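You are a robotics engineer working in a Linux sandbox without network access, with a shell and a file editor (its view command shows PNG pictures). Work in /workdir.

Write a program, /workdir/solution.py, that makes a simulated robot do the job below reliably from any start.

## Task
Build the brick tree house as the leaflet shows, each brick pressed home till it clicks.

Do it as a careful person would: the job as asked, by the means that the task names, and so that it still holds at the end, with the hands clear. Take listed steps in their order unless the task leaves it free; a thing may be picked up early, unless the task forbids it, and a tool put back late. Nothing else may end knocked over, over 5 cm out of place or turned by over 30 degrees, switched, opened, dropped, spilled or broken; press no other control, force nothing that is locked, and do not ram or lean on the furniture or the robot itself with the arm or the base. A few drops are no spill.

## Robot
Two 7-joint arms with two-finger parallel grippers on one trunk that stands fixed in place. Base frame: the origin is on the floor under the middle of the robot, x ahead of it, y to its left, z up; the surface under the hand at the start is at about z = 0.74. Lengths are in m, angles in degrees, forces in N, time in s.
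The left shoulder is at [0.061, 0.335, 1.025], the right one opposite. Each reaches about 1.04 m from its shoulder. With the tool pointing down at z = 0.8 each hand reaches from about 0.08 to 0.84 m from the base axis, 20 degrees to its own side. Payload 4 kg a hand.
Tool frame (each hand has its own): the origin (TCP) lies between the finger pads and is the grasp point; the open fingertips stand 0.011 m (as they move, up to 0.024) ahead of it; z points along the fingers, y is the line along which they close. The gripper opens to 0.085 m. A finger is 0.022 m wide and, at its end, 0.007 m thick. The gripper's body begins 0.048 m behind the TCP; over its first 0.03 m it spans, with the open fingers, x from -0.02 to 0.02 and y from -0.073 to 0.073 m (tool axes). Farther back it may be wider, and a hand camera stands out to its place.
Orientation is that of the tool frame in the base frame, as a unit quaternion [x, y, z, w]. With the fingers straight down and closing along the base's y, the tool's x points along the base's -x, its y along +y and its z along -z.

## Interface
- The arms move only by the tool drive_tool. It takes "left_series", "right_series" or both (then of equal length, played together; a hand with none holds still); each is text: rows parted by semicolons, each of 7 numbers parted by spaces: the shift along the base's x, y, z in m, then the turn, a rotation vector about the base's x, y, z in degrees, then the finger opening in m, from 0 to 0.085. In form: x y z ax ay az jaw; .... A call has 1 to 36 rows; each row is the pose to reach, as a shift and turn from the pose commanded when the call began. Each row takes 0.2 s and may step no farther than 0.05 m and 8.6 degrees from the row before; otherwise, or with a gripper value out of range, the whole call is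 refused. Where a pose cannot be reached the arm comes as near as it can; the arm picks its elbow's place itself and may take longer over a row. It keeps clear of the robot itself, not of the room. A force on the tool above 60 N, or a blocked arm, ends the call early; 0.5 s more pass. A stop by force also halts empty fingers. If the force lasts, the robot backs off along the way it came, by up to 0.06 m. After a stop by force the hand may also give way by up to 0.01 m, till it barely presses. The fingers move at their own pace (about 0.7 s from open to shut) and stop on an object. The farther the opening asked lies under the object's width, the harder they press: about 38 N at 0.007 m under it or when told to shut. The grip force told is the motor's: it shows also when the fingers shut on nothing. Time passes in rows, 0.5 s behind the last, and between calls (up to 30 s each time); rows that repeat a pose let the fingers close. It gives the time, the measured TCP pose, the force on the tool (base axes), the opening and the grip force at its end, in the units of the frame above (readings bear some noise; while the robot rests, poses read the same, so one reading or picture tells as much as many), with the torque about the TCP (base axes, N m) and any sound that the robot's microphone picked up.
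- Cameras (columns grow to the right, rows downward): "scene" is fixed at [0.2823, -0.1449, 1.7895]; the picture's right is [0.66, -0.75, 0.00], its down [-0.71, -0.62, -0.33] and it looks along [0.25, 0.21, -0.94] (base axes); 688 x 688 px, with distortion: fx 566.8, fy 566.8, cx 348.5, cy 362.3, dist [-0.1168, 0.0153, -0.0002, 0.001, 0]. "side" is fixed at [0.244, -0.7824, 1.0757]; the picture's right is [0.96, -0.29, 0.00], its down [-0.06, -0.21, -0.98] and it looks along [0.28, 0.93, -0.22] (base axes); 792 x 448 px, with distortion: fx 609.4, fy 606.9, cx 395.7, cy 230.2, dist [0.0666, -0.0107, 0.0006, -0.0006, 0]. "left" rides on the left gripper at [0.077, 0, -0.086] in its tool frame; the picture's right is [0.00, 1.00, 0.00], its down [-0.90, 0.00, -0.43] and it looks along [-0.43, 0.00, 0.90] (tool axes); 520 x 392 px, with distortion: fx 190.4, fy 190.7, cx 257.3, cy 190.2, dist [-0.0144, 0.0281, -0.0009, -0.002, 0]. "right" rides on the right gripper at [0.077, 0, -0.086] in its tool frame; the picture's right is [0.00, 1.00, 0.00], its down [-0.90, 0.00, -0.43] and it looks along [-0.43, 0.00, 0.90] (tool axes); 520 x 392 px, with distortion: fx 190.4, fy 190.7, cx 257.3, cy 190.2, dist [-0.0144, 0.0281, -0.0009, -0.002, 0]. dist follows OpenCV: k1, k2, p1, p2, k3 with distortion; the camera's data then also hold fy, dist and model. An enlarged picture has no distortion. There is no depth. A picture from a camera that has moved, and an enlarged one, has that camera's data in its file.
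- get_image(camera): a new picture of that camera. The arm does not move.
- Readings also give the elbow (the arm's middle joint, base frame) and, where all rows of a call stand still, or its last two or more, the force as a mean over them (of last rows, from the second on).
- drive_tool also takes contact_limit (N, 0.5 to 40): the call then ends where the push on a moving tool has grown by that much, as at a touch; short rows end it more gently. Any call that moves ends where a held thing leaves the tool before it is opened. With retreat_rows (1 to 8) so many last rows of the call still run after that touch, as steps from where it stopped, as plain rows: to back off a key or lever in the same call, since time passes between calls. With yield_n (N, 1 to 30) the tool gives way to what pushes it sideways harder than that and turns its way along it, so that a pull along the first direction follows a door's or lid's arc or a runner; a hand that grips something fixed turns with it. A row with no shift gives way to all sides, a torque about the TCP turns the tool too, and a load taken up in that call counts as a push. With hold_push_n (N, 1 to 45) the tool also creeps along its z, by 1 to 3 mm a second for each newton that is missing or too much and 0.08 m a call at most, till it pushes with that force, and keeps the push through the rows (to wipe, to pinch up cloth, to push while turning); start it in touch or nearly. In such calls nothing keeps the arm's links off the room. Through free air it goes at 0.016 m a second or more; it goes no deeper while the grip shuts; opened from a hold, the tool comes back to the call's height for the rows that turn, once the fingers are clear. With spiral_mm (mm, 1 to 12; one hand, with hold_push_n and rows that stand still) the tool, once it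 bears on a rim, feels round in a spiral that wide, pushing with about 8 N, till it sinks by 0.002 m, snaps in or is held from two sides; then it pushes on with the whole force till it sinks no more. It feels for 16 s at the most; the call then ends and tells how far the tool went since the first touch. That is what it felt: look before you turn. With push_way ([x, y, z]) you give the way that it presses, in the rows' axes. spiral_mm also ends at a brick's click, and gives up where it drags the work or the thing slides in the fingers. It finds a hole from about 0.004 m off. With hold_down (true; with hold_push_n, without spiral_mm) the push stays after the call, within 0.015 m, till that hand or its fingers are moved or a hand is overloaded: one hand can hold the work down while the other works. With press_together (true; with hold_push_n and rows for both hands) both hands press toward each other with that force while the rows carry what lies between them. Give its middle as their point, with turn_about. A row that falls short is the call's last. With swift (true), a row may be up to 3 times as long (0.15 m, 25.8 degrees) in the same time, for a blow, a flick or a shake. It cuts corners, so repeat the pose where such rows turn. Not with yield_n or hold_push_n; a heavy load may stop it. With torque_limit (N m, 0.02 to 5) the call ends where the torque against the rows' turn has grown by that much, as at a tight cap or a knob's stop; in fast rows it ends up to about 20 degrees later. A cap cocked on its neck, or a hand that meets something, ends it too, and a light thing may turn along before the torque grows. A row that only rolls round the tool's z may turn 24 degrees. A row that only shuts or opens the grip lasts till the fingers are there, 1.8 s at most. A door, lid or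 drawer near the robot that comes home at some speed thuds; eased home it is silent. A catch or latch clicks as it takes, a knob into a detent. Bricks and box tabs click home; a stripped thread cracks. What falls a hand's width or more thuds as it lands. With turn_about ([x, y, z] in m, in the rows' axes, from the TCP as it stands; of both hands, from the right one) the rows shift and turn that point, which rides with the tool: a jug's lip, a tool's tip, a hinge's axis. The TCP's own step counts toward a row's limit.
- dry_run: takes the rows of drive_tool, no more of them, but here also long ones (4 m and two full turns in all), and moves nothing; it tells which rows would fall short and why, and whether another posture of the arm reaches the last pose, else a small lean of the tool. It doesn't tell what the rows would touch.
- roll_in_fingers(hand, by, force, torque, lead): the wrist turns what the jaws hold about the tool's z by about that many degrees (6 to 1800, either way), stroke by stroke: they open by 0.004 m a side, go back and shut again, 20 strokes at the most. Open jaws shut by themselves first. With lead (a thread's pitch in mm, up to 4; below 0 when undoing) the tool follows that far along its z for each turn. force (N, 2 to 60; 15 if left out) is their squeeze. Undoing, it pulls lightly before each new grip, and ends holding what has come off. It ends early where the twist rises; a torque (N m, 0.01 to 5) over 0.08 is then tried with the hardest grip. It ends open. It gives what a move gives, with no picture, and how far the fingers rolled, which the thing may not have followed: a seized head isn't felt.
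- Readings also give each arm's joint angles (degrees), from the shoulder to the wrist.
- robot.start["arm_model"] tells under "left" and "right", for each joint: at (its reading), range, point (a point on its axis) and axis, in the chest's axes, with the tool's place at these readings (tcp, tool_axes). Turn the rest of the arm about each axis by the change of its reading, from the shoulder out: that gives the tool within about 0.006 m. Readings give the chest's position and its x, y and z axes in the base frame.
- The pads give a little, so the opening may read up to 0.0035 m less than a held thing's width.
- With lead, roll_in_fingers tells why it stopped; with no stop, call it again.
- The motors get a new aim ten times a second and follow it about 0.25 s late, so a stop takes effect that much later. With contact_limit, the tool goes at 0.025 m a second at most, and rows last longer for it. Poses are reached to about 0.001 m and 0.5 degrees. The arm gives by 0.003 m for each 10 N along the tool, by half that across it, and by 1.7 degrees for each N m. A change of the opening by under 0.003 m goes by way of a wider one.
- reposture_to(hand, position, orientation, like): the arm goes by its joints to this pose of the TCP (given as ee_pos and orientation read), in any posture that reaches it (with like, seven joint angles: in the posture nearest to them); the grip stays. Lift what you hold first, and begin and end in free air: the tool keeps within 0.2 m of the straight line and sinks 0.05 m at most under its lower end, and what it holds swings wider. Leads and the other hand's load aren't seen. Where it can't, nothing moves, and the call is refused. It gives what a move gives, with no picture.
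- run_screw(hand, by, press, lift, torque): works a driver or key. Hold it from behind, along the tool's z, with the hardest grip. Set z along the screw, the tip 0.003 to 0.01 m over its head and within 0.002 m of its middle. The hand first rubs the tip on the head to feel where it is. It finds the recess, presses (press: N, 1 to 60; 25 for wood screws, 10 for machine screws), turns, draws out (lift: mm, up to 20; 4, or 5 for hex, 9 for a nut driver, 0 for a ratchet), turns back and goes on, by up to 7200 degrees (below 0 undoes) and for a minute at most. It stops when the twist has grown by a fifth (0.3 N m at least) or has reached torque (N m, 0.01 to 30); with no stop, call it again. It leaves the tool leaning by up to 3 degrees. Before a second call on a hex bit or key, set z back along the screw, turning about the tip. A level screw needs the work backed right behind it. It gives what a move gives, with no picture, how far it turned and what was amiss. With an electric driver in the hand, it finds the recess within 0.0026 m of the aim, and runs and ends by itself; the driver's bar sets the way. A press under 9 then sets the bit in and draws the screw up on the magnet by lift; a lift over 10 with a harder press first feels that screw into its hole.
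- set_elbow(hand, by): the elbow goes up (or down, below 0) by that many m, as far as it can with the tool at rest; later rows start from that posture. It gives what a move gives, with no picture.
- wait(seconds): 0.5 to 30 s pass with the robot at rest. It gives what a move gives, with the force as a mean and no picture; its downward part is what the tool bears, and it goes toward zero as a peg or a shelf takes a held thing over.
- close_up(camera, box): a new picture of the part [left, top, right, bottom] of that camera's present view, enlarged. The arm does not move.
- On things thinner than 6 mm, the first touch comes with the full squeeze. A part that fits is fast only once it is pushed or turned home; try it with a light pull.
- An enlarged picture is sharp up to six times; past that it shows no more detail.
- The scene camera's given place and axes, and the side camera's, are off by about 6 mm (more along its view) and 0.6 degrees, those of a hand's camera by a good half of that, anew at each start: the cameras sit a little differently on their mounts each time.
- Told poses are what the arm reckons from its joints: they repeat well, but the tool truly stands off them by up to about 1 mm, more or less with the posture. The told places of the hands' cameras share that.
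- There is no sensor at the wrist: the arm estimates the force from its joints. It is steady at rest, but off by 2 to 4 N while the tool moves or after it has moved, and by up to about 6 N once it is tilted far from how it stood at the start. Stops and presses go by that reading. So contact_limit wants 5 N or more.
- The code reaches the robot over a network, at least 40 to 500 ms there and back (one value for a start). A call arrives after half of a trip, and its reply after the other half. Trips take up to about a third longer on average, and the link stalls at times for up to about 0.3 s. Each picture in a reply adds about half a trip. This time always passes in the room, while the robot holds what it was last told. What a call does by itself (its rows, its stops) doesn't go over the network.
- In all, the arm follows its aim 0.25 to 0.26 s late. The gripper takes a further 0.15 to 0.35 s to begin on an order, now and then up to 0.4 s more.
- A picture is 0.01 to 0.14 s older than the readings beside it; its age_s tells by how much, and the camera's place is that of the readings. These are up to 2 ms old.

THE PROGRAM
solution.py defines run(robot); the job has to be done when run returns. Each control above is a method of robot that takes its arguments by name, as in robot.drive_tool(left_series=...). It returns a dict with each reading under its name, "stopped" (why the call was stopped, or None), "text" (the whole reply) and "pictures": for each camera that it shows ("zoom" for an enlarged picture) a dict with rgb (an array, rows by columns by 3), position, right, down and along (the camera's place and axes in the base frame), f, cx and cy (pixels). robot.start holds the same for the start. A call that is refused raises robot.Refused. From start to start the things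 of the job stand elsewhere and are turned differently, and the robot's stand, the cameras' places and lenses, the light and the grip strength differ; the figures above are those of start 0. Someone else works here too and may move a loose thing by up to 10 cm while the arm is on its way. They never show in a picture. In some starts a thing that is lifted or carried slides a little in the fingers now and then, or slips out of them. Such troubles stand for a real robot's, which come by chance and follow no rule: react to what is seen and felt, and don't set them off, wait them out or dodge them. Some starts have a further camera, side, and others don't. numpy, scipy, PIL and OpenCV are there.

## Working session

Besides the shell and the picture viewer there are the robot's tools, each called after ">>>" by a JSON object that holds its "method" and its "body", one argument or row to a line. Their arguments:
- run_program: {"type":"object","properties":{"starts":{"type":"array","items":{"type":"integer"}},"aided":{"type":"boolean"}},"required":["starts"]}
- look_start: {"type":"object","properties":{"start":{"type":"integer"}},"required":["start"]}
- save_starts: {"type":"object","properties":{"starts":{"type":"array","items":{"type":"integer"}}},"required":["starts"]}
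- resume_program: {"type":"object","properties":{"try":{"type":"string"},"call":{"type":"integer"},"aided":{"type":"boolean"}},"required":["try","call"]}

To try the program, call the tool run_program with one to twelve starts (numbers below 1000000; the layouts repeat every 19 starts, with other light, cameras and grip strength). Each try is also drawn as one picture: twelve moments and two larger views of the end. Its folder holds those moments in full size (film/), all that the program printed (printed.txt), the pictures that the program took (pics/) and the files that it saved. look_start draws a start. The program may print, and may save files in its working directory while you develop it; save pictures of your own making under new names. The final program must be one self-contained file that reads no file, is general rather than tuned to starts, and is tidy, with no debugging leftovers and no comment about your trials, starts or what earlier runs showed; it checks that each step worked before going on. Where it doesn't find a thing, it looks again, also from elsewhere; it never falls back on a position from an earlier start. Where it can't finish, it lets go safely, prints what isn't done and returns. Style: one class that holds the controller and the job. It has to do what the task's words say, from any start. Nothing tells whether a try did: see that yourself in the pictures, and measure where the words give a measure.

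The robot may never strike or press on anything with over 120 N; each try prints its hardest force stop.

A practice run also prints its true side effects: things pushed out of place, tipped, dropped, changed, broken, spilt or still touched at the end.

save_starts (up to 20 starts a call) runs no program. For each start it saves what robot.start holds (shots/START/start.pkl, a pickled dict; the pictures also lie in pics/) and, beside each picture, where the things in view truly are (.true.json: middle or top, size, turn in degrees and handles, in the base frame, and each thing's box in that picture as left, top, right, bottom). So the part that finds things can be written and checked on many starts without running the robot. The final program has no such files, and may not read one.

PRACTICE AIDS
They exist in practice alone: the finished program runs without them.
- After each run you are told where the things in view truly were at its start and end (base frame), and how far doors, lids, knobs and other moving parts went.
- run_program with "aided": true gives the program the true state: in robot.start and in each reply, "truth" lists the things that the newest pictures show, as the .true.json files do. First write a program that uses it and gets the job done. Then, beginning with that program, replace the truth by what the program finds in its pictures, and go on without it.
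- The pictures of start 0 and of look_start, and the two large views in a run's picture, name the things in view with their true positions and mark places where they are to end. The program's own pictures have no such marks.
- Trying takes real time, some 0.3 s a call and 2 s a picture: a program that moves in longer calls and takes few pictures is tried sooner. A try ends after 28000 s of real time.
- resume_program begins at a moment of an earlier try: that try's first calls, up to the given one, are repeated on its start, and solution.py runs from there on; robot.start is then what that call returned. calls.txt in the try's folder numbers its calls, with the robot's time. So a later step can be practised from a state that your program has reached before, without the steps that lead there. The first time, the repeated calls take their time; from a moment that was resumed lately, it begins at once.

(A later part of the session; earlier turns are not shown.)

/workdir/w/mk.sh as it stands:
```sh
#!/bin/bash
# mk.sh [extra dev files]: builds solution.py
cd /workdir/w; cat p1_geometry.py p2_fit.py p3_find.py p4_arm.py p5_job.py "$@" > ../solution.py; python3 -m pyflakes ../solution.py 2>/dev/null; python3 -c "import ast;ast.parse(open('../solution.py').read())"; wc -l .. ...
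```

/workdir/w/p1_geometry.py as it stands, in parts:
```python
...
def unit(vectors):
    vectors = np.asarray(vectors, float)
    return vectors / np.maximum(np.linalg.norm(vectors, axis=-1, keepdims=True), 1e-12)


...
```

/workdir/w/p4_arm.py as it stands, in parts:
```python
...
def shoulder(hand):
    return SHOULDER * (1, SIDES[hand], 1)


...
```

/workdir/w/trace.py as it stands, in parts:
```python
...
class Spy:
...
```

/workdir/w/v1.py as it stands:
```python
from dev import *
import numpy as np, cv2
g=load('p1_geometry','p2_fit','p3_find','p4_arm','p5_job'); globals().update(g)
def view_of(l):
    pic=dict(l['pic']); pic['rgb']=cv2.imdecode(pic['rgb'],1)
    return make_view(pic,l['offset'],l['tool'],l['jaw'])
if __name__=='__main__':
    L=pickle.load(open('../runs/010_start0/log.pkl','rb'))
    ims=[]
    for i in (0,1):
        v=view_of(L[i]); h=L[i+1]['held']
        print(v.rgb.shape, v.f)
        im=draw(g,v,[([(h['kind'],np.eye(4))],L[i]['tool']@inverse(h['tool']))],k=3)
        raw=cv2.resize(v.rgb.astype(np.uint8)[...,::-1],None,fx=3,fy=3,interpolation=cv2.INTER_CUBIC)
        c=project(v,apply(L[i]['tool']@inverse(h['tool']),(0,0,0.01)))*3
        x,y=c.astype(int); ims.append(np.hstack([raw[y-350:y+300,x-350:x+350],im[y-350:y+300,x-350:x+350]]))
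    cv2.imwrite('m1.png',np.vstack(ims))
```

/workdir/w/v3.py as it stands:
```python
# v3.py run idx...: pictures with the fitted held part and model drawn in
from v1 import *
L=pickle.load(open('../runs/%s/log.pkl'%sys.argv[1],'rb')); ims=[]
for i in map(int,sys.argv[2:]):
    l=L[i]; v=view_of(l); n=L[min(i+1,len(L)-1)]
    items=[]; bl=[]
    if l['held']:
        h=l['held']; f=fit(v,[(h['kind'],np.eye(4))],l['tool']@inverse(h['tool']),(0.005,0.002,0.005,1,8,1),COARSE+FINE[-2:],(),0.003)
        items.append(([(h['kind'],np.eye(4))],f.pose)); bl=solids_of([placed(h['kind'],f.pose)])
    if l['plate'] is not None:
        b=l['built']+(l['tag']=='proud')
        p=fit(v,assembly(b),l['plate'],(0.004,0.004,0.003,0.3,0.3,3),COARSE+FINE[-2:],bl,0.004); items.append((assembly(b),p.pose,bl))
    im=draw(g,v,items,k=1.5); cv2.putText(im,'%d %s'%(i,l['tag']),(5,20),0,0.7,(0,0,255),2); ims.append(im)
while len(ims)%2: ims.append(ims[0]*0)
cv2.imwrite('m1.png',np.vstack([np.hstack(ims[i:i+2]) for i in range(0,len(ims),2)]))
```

```bash
cd /workdir/runs/031_start581882; awk '$1>=492 && $1<=600' trace.txt | sed 's/ J  *\[\]//; s/drive //' | cut -c1-190; echo ......; awk '$1>=808 && $1<=835' trace.txt | sed 's/ J  *\[\]//; s/drive //' | cut -c1-250; echo .....;  awk '$1>=212 && $1<=245' trace.txt | sed 's/ J  *\[\]//; s/drive //' | cut -c1-190
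```

```text
  508 c349    pic 60 inspect left [567.  53. 761.] 0.13
  508 c349     fresh: brown 2x2@[566  55 761] tilt0 yaw20 m0.82 | missing 0
  508 c349  TAKE brown 2x2@[566  55 761] tilt0 yaw20 m0.82 left lean 0 gripcost 0.0 cost 0.3 open 0.048 SEAT 9
  518 c357    pic 61 align left [685. 232. 847.] 0.12
  518 c357     held scores 0.69 0.69 0.68 0.69 0.37 0.69 moved(tool axes) [ 0.3  0.6 -0.4] [0.2 0.4 0.1]
  518 c357     plate fit 0.73 rim 0.78 n 88 moved [-0.2  0.2  0.3] [ 0.   0.1 -0. ]
  518 c357     GAUGE align 9 off(tool xy) 0.75 0.06 beside 0.86 above 30.00 30.21 turn [ 0.3  0.5 -0.2]
  520 c358     engage left to [682.7 245.2 860.2] err [ 0.8 -0.8 -0.4] 0.2deg F [0.2, -0.5, 1.2] T [0.22, -0.07, -0.07] w 0.0316
  522 c359     engage left to [682.3 243.3 853.4] err [ 0.9 -0.8  2.5] 0.1deg F [0.1, 0.6, 3.9] T [-0.05, 0.15, 0.14] w 0.0316
  522 c360    pic 62 engage left [684. 233. 821.] 0.12
  522 c360     held scores 0.71 0.71 0.71 0.72 0.41 0.71 moved(tool axes) [-0.3 -0.   0. ] [ 0.2  0.1 -0.1]
  522 c360     plate fit 0.72 rim 0.75 n 75 moved [ 0.   0.1 -0. ] [ 0.  -0.1 -0. ]
  522 c360     GAUGE engage 9 off(tool xy) 0.33 0.24 beside 0.47 above 3.69 3.78 turn [0.3 0.1 0.2]
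  522 c360    press seat [683.  243.2 852.2]
  524 c361     press left to [681.4 243.4 849.4] err [ 1.7 -0.9  6.5] 0.3deg F [0.4, 0.2, 9.1] T [-0.01, 0.19, 0.18] w 0.0316
  525 c362     press left to [680.6 243.5 845.4] err [ 2.4 -1.  10.5] 0.7deg F [0.0, 1.2, 14.4] T [0.02, 0.16, 0.08] w 0.0316
  526 c363     press left to [679.7 243.7 841.4] err [ 3.5 -1.2 14.4] 0.9deg F [-0.4, 1.1, 18.3] T [0.08, 0.11, -0.02] w 0.0316
  528 c364     press left to [678.8 243.8 837.4] err [ 4.5 -1.3 18.4] 1.1deg F [-0.4, 1.2, 23.2] T [0.03, 0.18, 0.05] w 0.0316
  529 c365     press left to [678.  243.9 833.4] err [ 5.2 -1.4 22.4] 1.3deg F [0.0, 2.0, 27.7] T [-0.06, 0.35, -0.02] w 0.0316
  530 c366     press left to [677.1 244.  829.4] err [ 6.2 -1.5 26.3] 1.5deg F [-1.1, 1.9, 33.5] T [-0.11, 0.2, -0.09] w 0.0316
  531 c367     press left to [676.2 244.2 825.4] err [ 7.1 -1.8 30.2] 1.8deg F [-2.2, 1.9, 38.5] T [-0.02, 0.06, 0.12] w 0.0316
  532 c368     press left to [675.3 244.3 821.4] err [ 8.  -1.9 32.3] 2.4deg F [-1.0, 2.3, 40.4] T [-0.05, 0.06, 0.04] w 0.0316
  534 c369     press left to [674.5 244.4 817.4] err [ 8.9 -2.1 35.1] 2.5deg F [-0.8, 1.9, 43.3] T [-0.06, 0.12, -0.01] w 0.0316
  535 c370     press left to [673.6 244.6 813.4] err [10.1 -2.4 38.2] 2.2deg F [-2.6, 2.2, 48.9] T [-0.04, -0.08, 0.07] w 0.0316
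  536 c371     press left to [683.  243.2 849.6] err [ 0.5 -1.   2.2] 0.2deg F [-0.6, 1.8, 3.5] T [-0.12, -0.02, -0.08] w 0.0316
  536 c371    PRESSED 9 sunk 0.6 F 49 grip 31.8 !! NO CLICK
  540 c376    pic 63 proud left [683. 243. 832.] 0.15
  540 c376     plate fit 0.71 rim 0.75 n 87 moved [ 0.3 -0.3 -0.4] [-0.  0. -0.]
  540 c376    PROUD 9 3.35 scores ['0.75', '0.75'] clicks 10 real 1037 cpu 105
  540 c376    !! TAMP
  542 c377     tamp left to [684.7 226.7 891.8] err [-0.  -1.1 -0.1] 0.2deg F [0.0, 0.6, -1.3] T [0.01, -0.01, 0.04] w 0.0
  544 c379     tamp left to [683.  242.6 889. ] err [-0.3 -1.3 -0.1] 0.2deg F [-0.5, 0.8, 0.3] T [-0.07, -0.06, 0.04] w 0.0
  545 c380     tamp left to [682.6 242.6 871.2] err [ 0.4 -1.   1.9] 0.3deg F [-0.5, 1.7, 3.8] T [-0.03, 0.13, 0.07] w 0.0
  545 c380    press seat [683.  242.6 869. ]
  546 c381     press left to [681.5 242.8 866.2] err [ 1.3 -1.1  6.8] 0.5deg F [-0.8, 1.5, 8.4] T [0.04, 0.12, 0.0] w 0.0
  548 c382     press left to [680.6 242.9 862.2] err [ 2.3 -1.1 10.8] 0.6deg F [-0.6, 1.5, 12.7] T [-0.1, 0.03, 0.17] w 0.0
  549 c383     press left to [679.8 243.1 858.2] err [ 3.1 -1.5 14.7] 0.7deg F [-0.3, 1.4, 18.1] T [0.05, 0.15, -0.08] w 0.0
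  550 c384     press left to [678.9 243.2 854.2] err [ 3.9 -1.6 18.7] 1.1deg F [-1.0, 1.2, 22.6] T [-0.03, 0.27, -0.08] w 0.0
  551 c385     press left to [678.  243.3 850.2] err [ 4.8 -1.5 22.6] 1.4deg F [-0.8, 1.1, 27.2] T [0.04, 0.07, -0.03] w 0.0
  552 c386     press left to [677.1 243.4 846.2] err [ 5.9 -1.8 26.5] 1.6deg F [-1.3, 1.2, 31.8] T [0.15, -0.02, -0.09] w 0.0
  554 c387     press left to [676.3 243.6 842.2] err [ 6.6 -2.  30.5] 2.0deg F [-1.2, 1.0, 37.2] T [0.11, 0.14, -0.02] w 0.0
  555 c388     press left to [675.4 243.7 838.2] err [ 7.6 -2.1 34.4] 2.1deg F [-1.3, 1.8, 42.0] T [0.26, 0.12, -0.03] w 0.0
  556 c389     press left to [674.5 243.8 834.2] err [ 8.5 -2.2 38.4] 2.4deg F [-1.6, 2.1, 47.0] T [0.11, 0.14, -0.04] w 0.0
  558 c390     press left to [683.  242.6 870.6] err [ 0.3 -1.   2.5] 0.3deg F [-0.6, 1.1, 2.1] T [0.02, -0.12, -0.07] w 0.0
  558 c390    PRESSED 9 sunk -3.6 F 47 grip 31.5 !! NO CLICK
  559 c391     tamp left to [683.  242.6 905.6] err [-0.1 -1.2  0.4] 0.2deg F [-0.4, -0.3, -1.3] T [0.18, 0.03, 0.01] w 0.0
  560 c394    pic 64 proud left [683. 243. 832.] 0.15
  560 c394     plate fit 0.69 rim 0.73 n 83 moved [ 0.6 -0.   0.4] [ 0.  -0.1 -0. ]
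  565 c397    pic 65 proud left [683. 243. 832.] 0.15
  565 c397     plate fit 0.60 rim 0.58 n 235 moved [0.4 1.4 0.5] [ 0.5 -0.  -0.1]
  570 c400    pic 66 proud left [683. 243. 832.] 0.15
  570 c400     plate fit 0.70 rim 0.75 n 86 moved [0.1 0.1 0.2] [ 0. -0. -0.]
  570 c400    PROUD 9 !! None scores ['0.75', '0.75'] clicks 10 real 1096 cpu 107
  570 c400    FREE None 0.0848 [685.1 225.3 891. ] None None
  576 c405    pic 67 inspect left [683. 243. 836.] 0.13
  576 c405     fresh: brown 2x2@[686 242 836] tilt0 yaw94 m0.76 | missing 0
  576 c405  TAKE brown 2x2@[686 242 836] tilt0 yaw94 m0.76 left lean 0 gripcost 0.0 cost 0.8 open 0.048 SEAT 9
  587 c413    pic 68 align left [682. 252. 847.] 0.12
  587 c413     held scores 0.73 0.73 0.72 0.74 0.44 0.45 moved(tool axes) [ 0.9 -0.7  0.7] [ 0.1 -1.  -0.1]
  587 c413     plate fit 0.65 rim 0.66 n 131 moved [-0.6  1.2  0.3] [ 0.4  0.3 -0. ]
  587 c413     GAUGE align 9 off(tool xy) -0.56 -0.95 beside 1.18 above 27.98 28.47 turn [-0.4 -1.3  0. ]
  589 c414     engage left to [684.  244.6 861.9] err [-0.1 -1.4 -0.1] 0.3deg F [0.2, 0.9, 0.0] T [0.01, 0.02, 0.01] w 0.0316
  591 c415     engage left to [683.6 242.7 855.1] err [ 0.4 -1.5  1.9] 0.4deg F [0.1, 2.1, 3.5] T [-0.24, 0.07, 0.09] w 0.0316
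  591 c416    pic 69 engage left [683. 252. 822.] 0.12
  591 c416     held scores 0.72 0.72 0.72 0.73 0.43 0.72 moved(tool axes) [ 0.9  0.1 -0.2] [0.1 0.4 0.2]
  591 c416     plate fit 0.65 rim 0.64 n 117 moved [ 0.   0.2 -0.3] [0.  0.1 0.1]
  591 c416     GAUGE engage 9 off(tool xy) 0.23 0.05 beside 0.29 above 3.84 3.99 turn [0.  0.5 0.2]
  591 c416    press seat [684.2 242.6 853.1]
  593 c417     press left to [682.7 242.8 850.3] err [ 1.1 -1.6  6.3] 0.5deg F [-0.5, 1.4, 7.9] T [-0.19, -0.05, 0.0] w 0.0316
  594 c418     press left to [681.8 242.9 846.3] err [ 2.3 -1.4  7.6] 0.5deg F [1.0, 1.5, 9.9] T [-0.03, 0.06, 0.2] w 0.0316 J   ['heard: click']
  595 c419     press left to [684.2 242.6 851.9] err [ 0.1 -1.   2. ] 0.2deg F [-0.8, 1.1, 4.1] T [-0.17, -0.09, 0.05] w 0.0316
  595 c419    PRESSED 9 sunk -0.8 F 10 grip 38.5 clicked
  599 c424    pic 70 proud left [683. 243. 832.] 0.15
  599 c424     plate fit 0.63 rim 0.64 n 189 moved [ 0.2 -0.   0.5] [-0.1 -0.  -0. ]
  599 c424    PROUD 9 0.45 scores ['0.66', '0.66'] clicks 11 real 1148 cpu 109
......
  809 c582    pic 94 align left [684. 235. 905.] 0.12
  809 c582     held scores 0.75 0.75 0.75 0.76 0.40 0.75 moved(tool axes) [0.5 0.8 0.3] [-0.   0.7  0.7]
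  809 c582     plate fit 0.71 rim 0.78 n 100 moved [-0.   0.2  0. ] [-0. -0.  0.]
  809 c582     GAUGE align 14 off(tool xy) -0.11 0.68 beside 0.83 above 29.80 29.93 turn [0.  0.5 0.3]
  811 c583     engage left to [683.3 246.1 918.2] err [-0.5  0.3 -0. ] 0.5deg F [-0.7, -0.3, 0.1] T [0.27, -0.07, 0.24] w 0.032
  813 c584     engage left to [682.8 244.2 911.4] err [0.4 0.5 2.8] 0.4deg F [-1.2, 0.3, 3.6] T [0.06, -0.11, 0.06] w 0.032
  813 c585    pic 95 engage left [684. 235. 879.] 0.12
  813 c585     held scores 0.76 0.76 0.75 0.76 0.39 0.75 moved(tool axes) [-0.1 -0.1 -0.2] [0.1 0.1 0.1]
  813 c585     plate fit 0.72 rim 0.77 n 98 moved [0.1 0.1 0.2] [-0. -0.  0.]
  813 c585     GAUGE engage 14 off(tool xy) 0.29 0.37 beside 0.56 above 3.77 3.79 turn [ 0.  -0.1  0.3]
  813 c585    press seat [683.5 244.1 910.4]
  815 c586     press left to [682.  244.3 907.6] err [1.1 0.4 6.6] 0.4deg F [-1.7, 0.0, 8.3] T [-0.12, 0.07, 0.05] w 0.032
  816 c587     press left to [681.1 244.5 903.6] err [ 1.8  0.2 10.6] 0.8deg F [-1.2, 0.2, 13.4] T [0.09, -0.02, 0.06] w 0.032
  817 c588     press left to [680.2 244.6 899.6] err [ 2.8  0.2 14.5] 1.0deg F [-0.2, 0.2, 18.1] T [0.04, -0.12, 0.01] w 0.032
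  818 c589     press left to [679.4 244.7 895.6] err [ 3.6  0.1 18.4] 1.0deg F [0.6, 0.0, 23.2] T [-0.04, -0.06, -0.11] w 0.032
  820 c590     press left to [678.5 244.8 891.6] err [ 4.4 -0.1 22.4] 1.4deg F [-0.8, 1.2, 28.1] T [0.05, 0.21, -0.09] w 0.0316
  821 c591     press left to [677.6 245.  887.6] err [ 5.4 -0.3 26.1] 1.8deg F [-1.1, 1.3, 32.9] T [-0.02, 0.05, -0.01] w 0.0316
  822 c592     press left to [676.8 245.1 883.6] err [ 6.4 -0.4 30. ] 1.8deg F [0.0, 1.6, 37.6] T [-0.01, 0.06, -0.11] w 0.0316
  823 c593     press left to [675.9 245.2 879.6] err [ 6.9 -0.3 33.2] 2.2deg F [0.5, 2.4, 39.9] T [0.04, 0.05, -0.03] w 0.0316
  824 c594     press left to [675.  245.4 875.6] err [ 7.9 -0.5 34.8] 2.3deg F [2.6, 2.1, 41.4] T [-0.05, 0.24, 0.04] w 0.0316
  825 c595     press left to [674.1 245.5 871.6] err [ 9.7  0.1 34.2] 2.3deg F [-1.0, 0.8, 0.2] T [-0.07, -0.1, -0.04] w 0.0316 J  stopped in row 1 (left hand): the force on the tool passed its limit at 60 N (the readings are from after the  ['heard:
  826 c596     press left to [683.5 244.1 903.8] err [0.7 0.9 2.4] 0.4deg F [-1.5, 2.7, 3.7] T [-0.06, -0.06, 0.02] w 0.0316
  826 c596    PRESSED 14 sunk 4.6 F 41 grip 31.4 clicked
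  828 c597     release left to [683.5 244.1 903.8] err [0.7 0.9 2.2] 0.4deg F [0.0, 0.9, -2.2] T [-0.02, -0.06, 0.07] w 0.0456
  830 c601    pic 96 proud left [683. 245. 890.] 0.15
  830 c601     plate fit 0.67 rim 0.74 n 97 moved [ 1.1 -0.5 -0.6] [ 0.1 -0.1  0. ]
  830 c601    PROUD 14 -0.42 scores ['0.79', '0.79'] clicks 16 real 1475 cpu 132
.....
  212 c131    pic 28 align left [695. 138. 802.] 0.12
  212 c131     held scores 0.72 0.72 0.71 0.73 0.47 0.72 moved(tool axes) [ 1.2  0.4 -0.6] [0.  0.6 0.1]
  212 c131     plate fit 0.62 rim 0.60 n 69 moved [ 0.2 -0.2  0.1] [ 0.1  0.1 -0. ]
  212 c131     GAUGE align 2 off(tool xy) 1.48 -0.21 beside 1.46 above 30.14 30.47 turn [ 0.2  0.9 -0. ]
  215 c132     engage left to [692.3 151.1 815.4] err [ 0.6 -0.2  0.6] 0.2deg F [-0.7, 2.7, -0.1] T [-0.22, -0.02, 0.04] w 0.0316
  217 c133     engage left to [691.9 149.3 808.6] err [ 0.6 -0.7  2.9] 0.4deg F [1.1, 0.7, 4.8] T [-0.08, -0.04, 0.13] w 0.0316
  217 c134    pic 29 engage left [694. 139. 776.] 0.12
  217 c134     held scores 0.71 0.71 0.70 0.72 0.39 0.47 moved(tool axes) [ 0.1  0.3 -0.1] [-0.   0.3 -0.1]
  217 c134     plate fit 0.73 rim 0.76 n 87 moved [-0.2  0.   0. ] [-0.1 -0.   0. ]
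  217 c134     GAUGE engage 2 off(tool xy) 0.44 0.87 beside 1.00 above 4.35 4.41 turn [ 0.2  0.1 -0.2]
  219 c135     engage left to [691.9 149.3 814.5] err [ 0.  -0.6  0.3] 0.2deg F [0.4, 0.8, -0.2] T [0.06, 0.05, -0.05] w 0.0316 J   ['heard: click']
  221 c136     engage left to [692.8 149.8 808.5] err [ 0.5 -0.9  2.2] 0.5deg F [2.3, 0.8, 2.9] T [-0.23, 0.27, -0.02] w 0.0316
  221 c137    pic 30 engage left [695. 140. 776.] 0.12
  221 c137     held scores 0.72 0.72 0.71 0.72 0.41 0.45 moved(tool axes) [-0.3 -0.2  0.2] [-0.2  0.  -0.1]
  221 c137     plate fit 0.73 rim 0.76 n 86 moved [-0.1  0.1 -0.2] [-0. -0. -0.]
  221 c137     GAUGE engage 2 off(tool xy) 0.04 -0.15 beside 0.20 above 3.53 3.56 turn [-0.1 -0.  -0.2]
  225 c142    pic 31 proud left [693. 148. 787.] 0.15
  225 c142     plate fit 0.73 rim 0.74 n 152 moved [-0.2  0.2 -0.2] [ 0. -0.  0.]
  225 c142    PROUD 2 3.26 scores ['0.66', '0.67'] clicks 3 real 557 cpu 62
  225 c142    !! TAMP
  228 c143     tamp left to [694.7 132.  846.9] err [ 0.3 -0.1  0.4] 0.3deg F [0.0, 0.6, -1.1] T [-0.02, 0.03, -0.15] w 0.0
  229 c145     tamp left to [692.5 148.3 844.3] err [-0.1 -0.3  0.9] 0.3deg F [-1.5, 0.9, -1.0] T [-0.1, -0.25, -0.12] w 0.0
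  231 c146     tamp left to [692.1 148.4 826.5] err [ 0.4 -0.4  0.9] 0.3deg F [-0.6, 1.5, 1.9] T [-0.03, -0.03, 0.11] w 0.0
  231 c146    press seat [692.5 148.3 824.3]
  232 c147     press left to [691.1 148.7 821.5] err [ 1.  -0.5  5.5] 0.4deg F [-0.9, 1.4, 7.1] T [0.03, 0.0, 0.11] w 0.0
  234 c148     press left to [690.2 149.  817.5] err [ 1.  -0.8  7.2] 0.6deg F [-2.4, 1.1, 10.0] T [0.22, 0.06, -0.11] w 0.0
  235 c149     press left to [689.4 149.2 813.5] err [ 2.4 -0.9 10.5] 0.9deg F [-1.0, 0.4, 12.6] T [0.07, -0.01, 0.13] w 0.0 J   ['heard: click']
  236 c150     press left to [692.5 148.3 822. ] err [ 0.3 -0.5  2.2] 0.3deg F [-1.3, 1.5, 3.3] T [-0.06, 0.06, 0.03] w 0.0
  236 c150    PRESSED 2 sunk 0.3 F 13 grip 29.5 clicked
  237 c151     tamp left to [692.5 148.3 857. ] err [ 0.6 -0.5 -0.1] 0.3deg F [0.0, 1.0, -0.9] T [0.04, 0.0, -0.1] w 0.0
  238 c154    pic 32 proud left [693. 148. 787.] 0.15
  238 c154     plate fit 0.72 rim 0.73 n 139 moved [ 0.5 -0.4 -0. ] [0.  0.1 0.1]
  238 c154    PROUD 2 0.01 scores ['0.59', '0.59'] clicks 4 real 581 cpu 62
  244 c157    pic 33 inspect left [748. 471. 761.] 0.13
  244 c157     fresh: brown 2x2@[749 472 761] tilt0 yaw14 m0.69 | missing 0
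  244 c157  TAKE brown 2x2@[749 472 761] tilt0 yaw14 m0.69 left lean 0 gripcost 0.0 cost 0.5 open 0.048 SEAT 3
```

```bash
cd /workdir/runs; echo "clicks at end:"; for f in 02[0-9]*/trace.txt 031*/trace.txt; do grep 'PROUD 14' $f | tail -1 | sed "s|.*clicks \([0-9]*\).*|$(dirname $f):\1|"; done | tr '\n' ' '; echo; echo "sounds outside presses:"; grep -H 'heard' 02[0-9]*/trace.txt 031*/trace.txt | grep -v 'drive press.*heard: click' | sed 's/ T \[[^]]*\]//' | cut -c1-230 | head -40; echo "spirals:"; grep -l 'felt\|spiral' */trace.txt */printed.txt 2>/dev/null; grep -h 'NO CLICK' 01*/trace.txt 02[0-8]*/trace.txt 031*/trace.txt | cut -c1-100
```

```text
clicks at end:
021_start41:15 021_start42:15 021_start47:15 021_start48:15 021_start50:15 021_start51:15 021_start57:15 021_start58:15 021_start59:15 028_start29:15 028_start31:15 028_start44:15 028_start45:15 028_start49:15 028_start52:15 028_start53:15 028_start54:15 028_start55:15 028_start56:15 028_start62:15 028_start65:15 031_start312205:15 031_start320151:15 031_start38200:15 031_start448517:15 031_start581882:16 031_start662087:15 031_start777708:15 031_start810184:15 031_start813991:15 031_start861825:15 031_start923390:15 031_start925739:15 
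sounds outside presses:
021_start57/trace.txt:  488 c354     drive release left to [590.2 -29.1 871.4] err [0.1 0.2 0.1] 0.3deg F [0.4, -1.9, 2.0] w 0.0456 J   ['heard: pop']
031_start581882/trace.txt:  156 c89      drive press left to [692.4 149.5 786. ] err [ 0.8 -0.1  1.9] 0.5deg F [-0.8, 1.7, 2.0] w 0.0316 J   ['heard: pop']
031_start581882/trace.txt:  219 c135     drive engage left to [691.9 149.3 814.5] err [ 0.  -0.6  0.3] 0.2deg F [0.4, 0.8, -0.2] w 0.0316 J   ['heard: click']
031_start813991/trace.txt:  567 c381     drive press right to [607.9  20.6 869.1] err [0.4 0.  2.1] 0.4deg F [-1.5, -2.2, 2.2] w 0.0317 J   ['heard: pop']
spirals:
009_start0/printed.txt
  616 c409    !! NO CLICK
  260 c29     PRESSED 4 sunk 1.1 F 44 grip 20.1 !! NO CLICK
 1070 c505    PRESSED 14 sunk 13.1 F 40 grip 31.9 !! NO CLICK
  540 c339    PRESSED 12 sunk -4.2 F 41 grip 29.2 !! NO CLICK
  549 c253    PRESSED 4 sunk 1.8 F 42 grip 24.1 !! NO CLICK
  570 c268    PRESSED 4 sunk 1.8 F 40 grip 20.6 !! NO CLICK
  405 c290    PRESSED 4 sunk 6.7 F 19 grip 19.6 !! NO CLICK
  722 c560    PRESSED 14 sunk 9.9 F 38 grip 22.6 !! NO CLICK
  413 c287    PRESSED 4 sunk 5.3 F 21 grip 19.0 !! NO CLICK
  289 c208    PRESSED 4 sunk 4.4 F 31 grip 23.6 !! NO CLICK
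  358 c221    PRESSED 4 sunk 6.2 F 18 grip 20.1 !! NO CLICK
  722 c484    PRESSED 13 sunk 7.9 F 20 grip 17.8 !! NO CLICK
  345 c195    PRESSED 4 sunk 5.4 F 17 grip 16.3 !! NO CLICK
  603 c430    PRESSED 13 sunk 12.2 F 32 grip 24.6 !! NO CLICK
  377 c215    PRESSED 4 sunk 6.3 F 20 grip 17.4 !! NO CLICK
  308 c204    PRESSED 4 sunk 5.3 F 19 grip 16.4 !! NO CLICK
  582 c413    PRESSED 11 sunk 9.4 F 24 grip 16.8 !! NO CLICK
  631 c451    PRESSED 12 sunk 5.4 F 19 grip 17.2 !! NO CLICK
  294 c189    PRESSED 4 sunk 4.1 F 21 grip 19.8 !! NO CLICK
  351 c232    PRESSED 5 sunk 9.4 F 21 grip 18.4 !! NO CLICK
  536 c371    PRESSED 9 sunk 0.6 F 49 grip 31.8 !! NO CLICK
  558 c390    PRESSED 9 sunk -3.6 F 47 grip 31.5 !! NO CLICK
```

```bash
cd /workdir/w; python3 v3.py 031_start581882 62 63 64 65
```

```text
(no output)
```

View /workdir/w/m1.png

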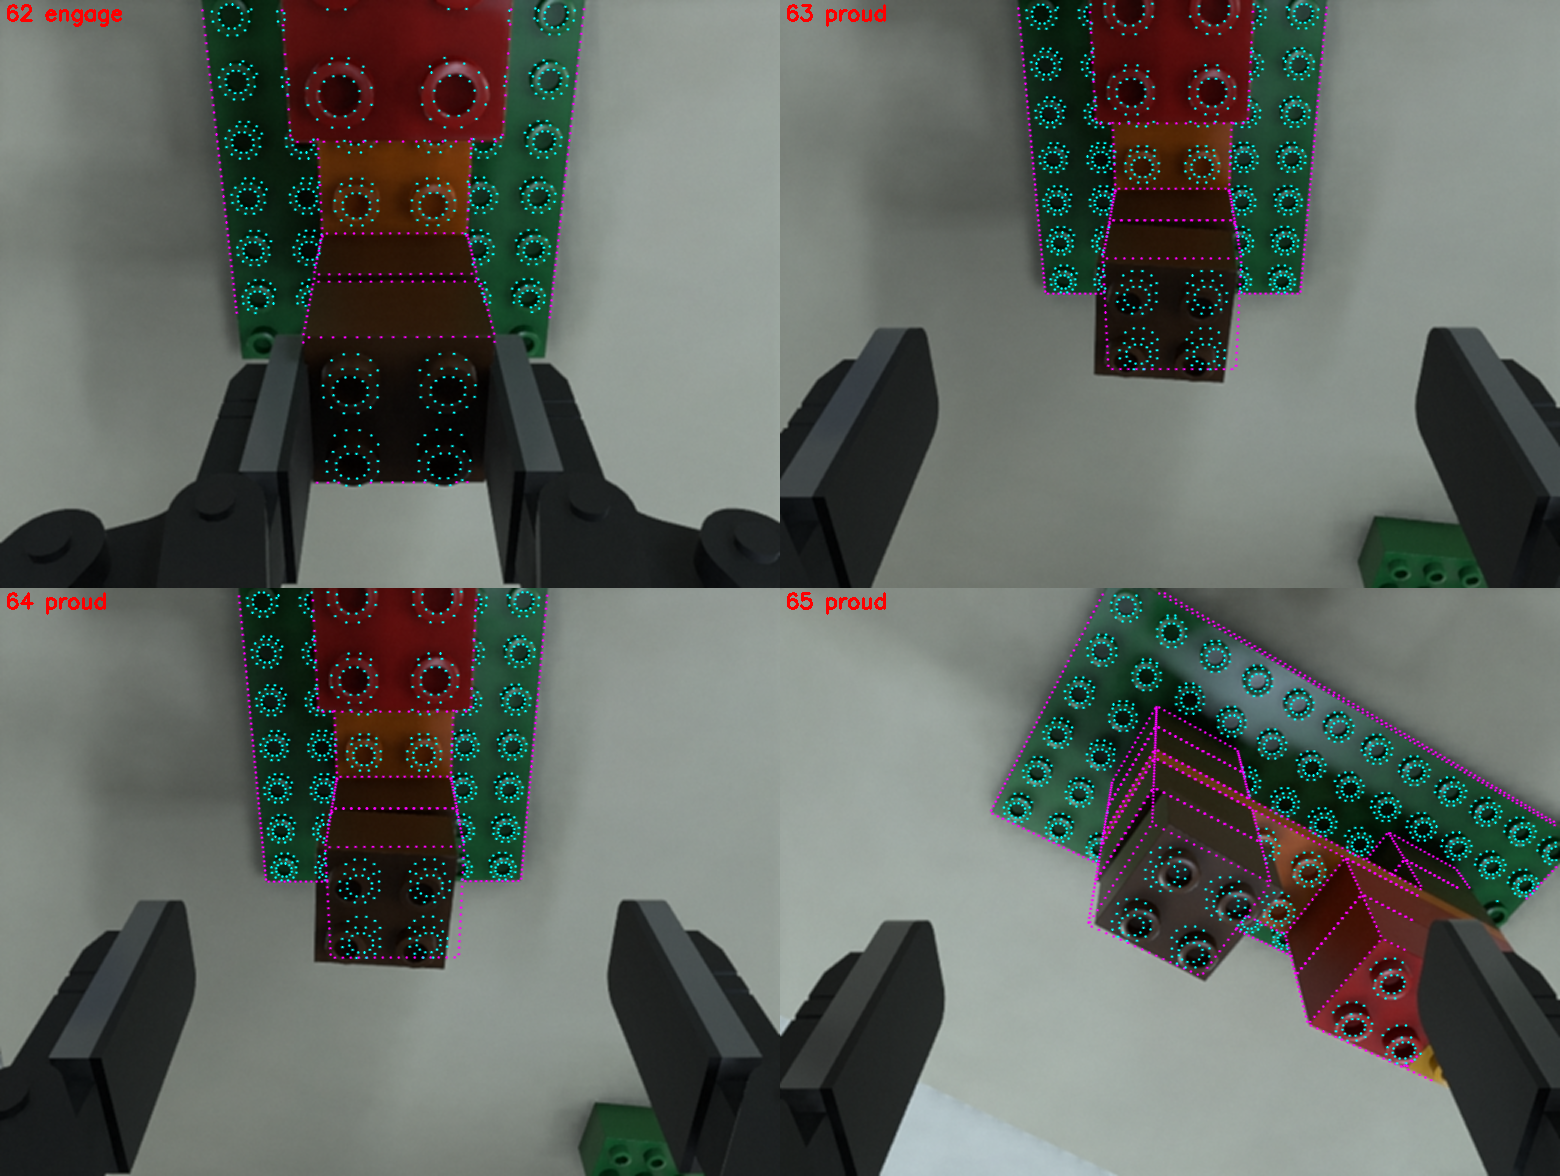

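```bash
cd /workdir/runs; for d in 021_start57 031_start581882 031_start813991; do echo "=== $d"; n=$(grep -n 'heard: pop' $d/trace.txt | head -1 | cut -d: -f1); sed -n "$((n-9)),$((n+8))p" $d/trace.txt | sed 's/ J  *\[\]//; s/drive //' | cut -c1-200; done; grep -h "heard" */trace.txt */printed.txt 2>/dev/null | grep -o "heard[': ]*[a-z, ;]*" | sort | uniq -c; grep -l "pop" */trace.txt */printed.txt 2>/dev/null
```

```text
=== 021_start57
  480 c348     plate fit 0.71 rim 0.73 n 1226 moved [-0.4  0.2  0.2] [-0. -0. -0.]
  480 c348     GAUGE engage 10 off(tool xy) 0.72 0.17 beside 0.78 above 3.84 3.93 turn [-0.1 -0.2 -0.1]
  480 c348    press seat [590.2 -29.1 872.8]
  482 c349     press left to [589.  -28.2 870. ] err [ 0.7 -1.3  6.2] 0.2deg F [-1.9, 1.2, 10.1] T [0.03, -0.04, 0.01] w 0.0316
  483 c350     press left to [588.2 -27.7 866. ] err [ 1.3 -1.7  7.6] 0.3deg F [-0.5, 0.3, 12.3] T [0.03, 0.11, 0.02] w 0.0316
  484 c351     press left to [587.5 -27.2 862. ] err [ 1.9 -2.1 11.5] 0.7deg F [-0.8, -0.4, 17.2] T [0.03, 0.15, 0.03] w 0.0316
  486 c352     press left to [586.8 -26.7 858. ] err [ 2.7 -2.5 15.4] 1.1deg F [0.1, -0.2, 21.7] T [0.02, 0.18, 0.03] w 0.0316 J   ['heard: click']
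  486 c353     press left to [590.2 -29.1 871.4] err [-0.4 -0.5  2.2] 0.3deg F [-1.6, 0.9, 4.6] T [-0.1, 0.02, 0.02] w 0.0316
  486 c353    PRESSED 10 sunk -0.6 F 22 grip 35.5 clicked
  488 c354     release left to [590.2 -29.1 871.4] err [0.1 0.2 0.1] 0.3deg F [0.4, -1.9, 2.0] T [0.26, -0.07, 0.0] w 0.0456 J   ['heard: pop']
  491 c358    pic 67 proud left [590. -27. 851.] 0.15
  491 c358     plate fit 0.71 rim 0.74 n 2131 moved [ 0.4 -0.2  0.2] [0.2 0.1 0. ]
  491 c358    PROUD 10 0.52 scores ['0.77', '0.71'] clicks 11 real 1003 cpu 71
  499 c363    pic 68 inspect right [468.  23. 755.] 0.13
  499 c363     fresh: blue slope@[467  22 755] tilt21 yaw-90 m0.74 | missing 0
  499 c363  TAKE blue slope@[467  22 755] tilt21 yaw-90 m0.74 right lean 22 gripcost 0.1 cost 1.6 open 0.048 SEAT 11
  511 c370  !! RuntimeError('the blue slope is not between the fingers')
  511 c370    FREE blue slope 0.0224 [505.3  16.3 922. ] stopped in row 14 (right hand): the held thing left the tool; the commanded pose is now the measured one thud
=== 031_start581882
  150 c84     pic 20 engage left [693. 140. 756.] 0.12
  150 c84      held scores 0.66 0.66 0.65 0.66 0.37 0.65 moved(tool axes) [0.1 0.4 0. ] [-0.2 -0.3  0. ]
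  150 c84      plate fit 0.75 rim 0.79 n 67 moved [-0.1  0.1 -0.1] [-0.2 -0.3 -0.1]
  150 c84      GAUGE engage 0 off(tool xy) -0.20 -0.00 beside 0.20 above 3.37 3.64 turn [-0.7 -0.3  0. ]
  150 c84     press seat [692.4 149.5 787.8]
  152 c85      press left to [690.9 150.  785. ] err [ 1.4 -0.2  5.9] 0.5deg F [-1.7, 1.5, 8.4] T [-0.02, 0.1, -0.01] w 0.0316
  153 c86      press left to [690.1 150.2 781. ] err [ 2.1 -0.6  9.6] 0.5deg F [-0.9, 1.1, 11.9] T [0.09, 0.15, 0.04] w 0.0316
  154 c87      press left to [689.2 150.5 777. ] err [ 2.7 -0.7 11.1] 0.9deg F [-1.7, 1.4, 13.6] T [-0.06, 0.23, 0.04] w 0.0316
  155 c88      press left to [688.4 150.7 773. ] err [ 3.5 -0.9 15. ] 1.3deg F [-2.3, 2.5, 18.8] T [-0.14, 0.1, -0.09] w 0.0316 J   ['heard: click']
  156 c89      press left to [692.4 149.5 786. ] err [ 0.8 -0.1  1.9] 0.5deg F [-0.8, 1.7, 2.0] T [-0.31, -0.04, -0.11] w 0.0316 J   ['heard: pop']
  156 c89     PRESSED 0 sunk -0.2 F 19 grip 31.5 clicked
  160 c94     pic 21 proud left [691. 149. 768.] 0.15
  160 c94      plate fit 0.82 rim 0.86 n 119 moved [ 1.9 -0.6 -0.1] [ 0.  -0.1 -0. ]
  160 c94     PROUD 0 0.37 scores ['0.61', '0.61'] clicks 1 real 420 cpu 52
  164 c97     pic 22 inspect left [579. 326. 761.] 0.13
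  164 c97      fresh: brown 2x2@[570 262 761] tilt0 yaw26 m0.81 | missing 0
  170 c100    pic 23 inspect left [555. 578. 761.] 0.13
  170 c100     fresh: brown 2x2@[555 578 761] tilt0 yaw79 m0.79 | missing 0
=== 031_start813991
  561 c376     engage right to [609.4  21.9 878.2] err [ 0.3 -0.3 -0.6] 0.3deg F [0.3, -1.6, -0.3] T [0.03, -0.11, -0.26] w 0.0317
  563 c377     engage right to [607.4  20.2 871.4] err [1.  0.7 3. ] 0.6deg F [1.1, 0.3, 3.4] T [-0.07, 0.04, -0.26] w 0.0317
  563 c378    pic 66 engage right [616.  27. 839.] 0.12
  563 c378     held scores 0.71 0.71 0.71 0.72 0.71 0.43 moved(tool axes) [ 0.  -0.4 -0.3] [-0.  -0.6 -0.2]
  563 c378     plate fit 0.72 rim 0.70 n 96 moved [-0.5  0.1  0.1] [ 0. -0.  0.]
  563 c378     GAUGE engage 11 off(tool xy) 0.46 0.08 beside 0.48 above 3.91 4.00 turn [-0.3  0.1 -0.1]
  563 c378    press seat [607.9  20.6 870.4]
  565 c379     press right to [606.7  19.8 867.6] err [1.7 1.1 6.4] 0.6deg F [0.0, -0.9, 7.4] T [0.1, 0.07, -0.21] w 0.0317
  566 c380     press right to [605.9  19.3 863.6] err [2.2 1.2 7.5] 0.8deg F [-1.1, -1.5, 8.1] T [0.3, 0.03, -0.19] w 0.0317 J   ['heard: click']
  567 c381     press right to [607.9  20.6 869.1] err [0.4 0.  2.1] 0.4deg F [-1.5, -2.2, 2.2] T [0.41, -0.07, -0.14] w 0.0317 J   ['heard: pop']
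  567 c381    PRESSED 11 sunk -0.7 F 8 grip 33.5 clicked
  571 c386    pic 67 proud right [609.  21. 851.] 0.15
  571 c386     plate fit 0.69 rim 0.69 n 141 moved [0.1 0.2 0.1] [-0. -0.  0.]
  571 c386    PROUD 11 0.03 scores ['0.75', '0.75'] clicks 12 real 1038 cpu 107
  581 c391    pic 68 inspect left [794. 573. 761.] 0.18
  581 c391     fresh: green 2x6@[798 575 761] tilt0 yaw82 m0.75 | missing 0
  581 c391  TAKE green 2x6@[798 575 761] tilt0 yaw82 m0.75 left lean 30 gripcost 0.0 cost 3.5 open 0.048 PUT green 2x6@[679 534 761] tilt0 yaw100 m0.60
  602 c404    pic 69 inspect left [679. 534. 761.] 0.18
    761 heard: click
      1 heard: click, pop
      4 heard: pop
019_start22/trace.txt
019_start36/trace.txt
021_start57/trace.txt
031_start581882/trace.txt
031_start813991/trace.txt
```

```bash
cd /workdir/runs; for d in 019_start22 019_start36; do echo "=== $d"; n=$(grep -n 'pop' $d/trace.txt | head -1 | cut -d: -f1); sed -n "$((n-3)),$((n+6))p" $d/trace.txt | sed 's/ J  *\[\]//; s/drive //' | cut -c1-220; grep PROUD $d/trace.txt | sed 's/.*PROUD \([0-9]*\).*clicks \([0-9]*\).*/\1:\2/' | tr '\n' ' '; echo; done; grep -i 'felt\|spiral' 009_start0/printed.txt | cut -c1-300 | head; sed -n '381,388p' 031_start813991/calls.txt
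cd /workdir/w; cat > e13.py <<'E'

def run(robot):
    b = B(Spy(robot)) if 'left' in robot.start['pictures'] and 'right' in robot.start['pictures'] else None
    R = robot.start; p = np.array(R['right_ee_pos']); print(p, R.get('heard'), list(R))
    out = unit((p - shoulder('right')) * (1, 1, 0))
    def go(rows, **k):
        r = robot.drive_tool(right_series=';'.join('%.4f %.4f %.4f 0 0 0 %.4f' % tuple(x) for x in rows), **k)
        print(r['clock'], r['right_ee_pos'], r['right_force'], r['stopped'], 'HEARD', r.get('heard')); return r
    go([(0, 0, 0, 0)])
    go([(-0.003 * 0.755, -0.003 * 0.656, -0.003 * i, 0) for i in range(1, 12)], contact_limit=5)
    for i in range(6):
        r = go([(*(-0.22 * d * out[:2]), -d, 0) for d in (0.002, 0.004)])
        z = robot.close_up(camera='right', box=[100, 100, 300, 250]); print('    close_up', [k for k in z if 'right_' not in k and 'left_' not in k], z.get('heard'))
        z = robot.dry_run(right_series='0 0 0.01 0 0 0 0'); print('    dry_run', list(z), z.get('heard'))
    go([(0, 0, 0.03, 0), (0, 0, 0.06, 0), (0, 0, 0.06, 0)])
E
./mk.sh trace.py e13.py; awk '$1>=567 && $1<=571' ../runs/031_start813991/trace.txt | cut -c1-150
```

```text
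=== 019_start22
  525 c305    press seat [673.4 185.5 807.7]
  527 c306     press left to [671.9 185.8 804.9] err [ 1.1 -1.   5.8] 0.5deg F [-0.1, -1.2, 8.2] T [0.28, 0.24, 0.31] w 0.0317
  528 c307     press left to [671.1 186.  800.9] err [ 1.8 -1.1  6.8] 0.6deg F [1.0, -0.3, 10.3] T [0.18, 0.17, 0.22] w 0.0317 J   ['heard: click']
  530 c308     press left to [673.4 185.5 805.7] err [-0.2 -0.6  2. ] 0.3deg F [0.1, -0.1, 4.4] T [0.16, 0.12, 0.22] w 0.0317 J   ['heard: pop']
  530 c308    PRESSED 2 sunk 0.0 F 10 grip 17.4 clicked
  531 c309     release left to [673.4 185.5 805.7] err [-0.  -0.2 -0.2] 0.3deg F [0.7, -0.2, -0.3] T [0.06, 0.0, 0.04] w 0.0455 J   ['heard: click']
  534 c313    pic 70 proud left [670. 186. 777.] 0.15
  534 c313     plate fit 0.76 rim 0.77 n 1951 moved [-0.2  1.1  0.5] [0.1 0.  0. ]
  534 c313    PROUD 2 -0.31 scores ['0.61', '0.62'] clicks 4 real 800 cpu 115
  534 c313  DRAG base plate@[660 235 746] tilt1 yaw102 m0.60 [-0.8  1.5  0. ]
0:1 1:2 2:4 3:5 4:6 5:7 6:8 
=== 019_start36
  208 c130    press seat [539.8 -67.2 786.8]
  210 c131     press left to [538.6 -66.2 784. ] err [ 1.2 -1.1  5.9] 0.5deg F [-2.8, 0.3, 10.5] T [-0.05, -0.03, 0.1] w 0.0315
  211 c132     press left to [537.9 -65.7 780. ] err [ 2.  -1.2  7.4] 0.6deg F [-1.7, 0.4, 12.1] T [-0.08, -0.11, 0.16] w 0.0315
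  212 c133     press left to [537.3 -65.1 776. ] err [ 2.7 -2.  11.3] 0.5deg F [-1.2, 0.5, 17.4] T [-0.11, -0.02, 0.15] w 0.0315 J   ['heard: click, pop']
  213 c134     press left to [539.8 -67.2 785.3] err [0.2 0.1 2. ] 0.2deg F [-1.8, 1.2, 6.0] T [-0.11, -0.09, 0.15] w 0.0315 J   ['heard: click']
  213 c134    PRESSED 0 sunk -0.5 F 17 grip 22.4 clicked
  217 c139    pic 30 proud left [540. -68. 765.] 0.15
  217 c139     plate fit 0.79 rim 0.89 n 1224 moved [-0.4 -0.2 -0. ] [ 0.   0.2 -0. ]
  217 c139    PROUD 0 -0.08 scores ['0.66', '0.66'] clicks 2 real 386 cpu 53
  220 c142    pic 31 inspect left [687. 330. 761.] 0.13
0:2 1:3 2:4 3:5 4:6 5:7 6:8 7:9 8:10 9:11 10:12 11:13 12:14 13:15 14:16 
spiral t167.4 [-1.   1.5 -0.4] [-0.4 -0.1 -2.6] F [-2.1, -1.4, 0.1] T [0.53, -0.27, 0.02] click stopped in row 3 (left hand): it sank and bears again, or is held from two sides; the commanded pose is now the measured one
381 566.7 s drive_tool
382 567.9 s drive_tool
383 569.0 s drive_tool
384 569.1 s dry_run
385 570.6 s drive_tool
386 570.7 s close_up
387 574.0 s dry_run
388 577.7 s drive_tool
1862 ../solution.py
  567 c381     drive press right to [607.9  20.6 869.1] err [0.4 0.  2.1] 0.4deg F [-1.5, -2.2, 2.2] T [0.41, -0.07, -0.14] w 0.0317 J   ['heard: pop'
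  567 c381    PRESSED 11 sunk -0.7 F 8 grip 33.5 clicked
  571 c386    pic 67 proud right [609.  21. 851.] 0.15
  571 c386     plate fit 0.69 rim 0.69 n 141 moved [0.1 0.2 0.1] [-0. -0.  0.]
  571 c386    PROUD 11 0.03 scores ['0.75', '0.75'] clicks 12 real 1038 cpu 107
```

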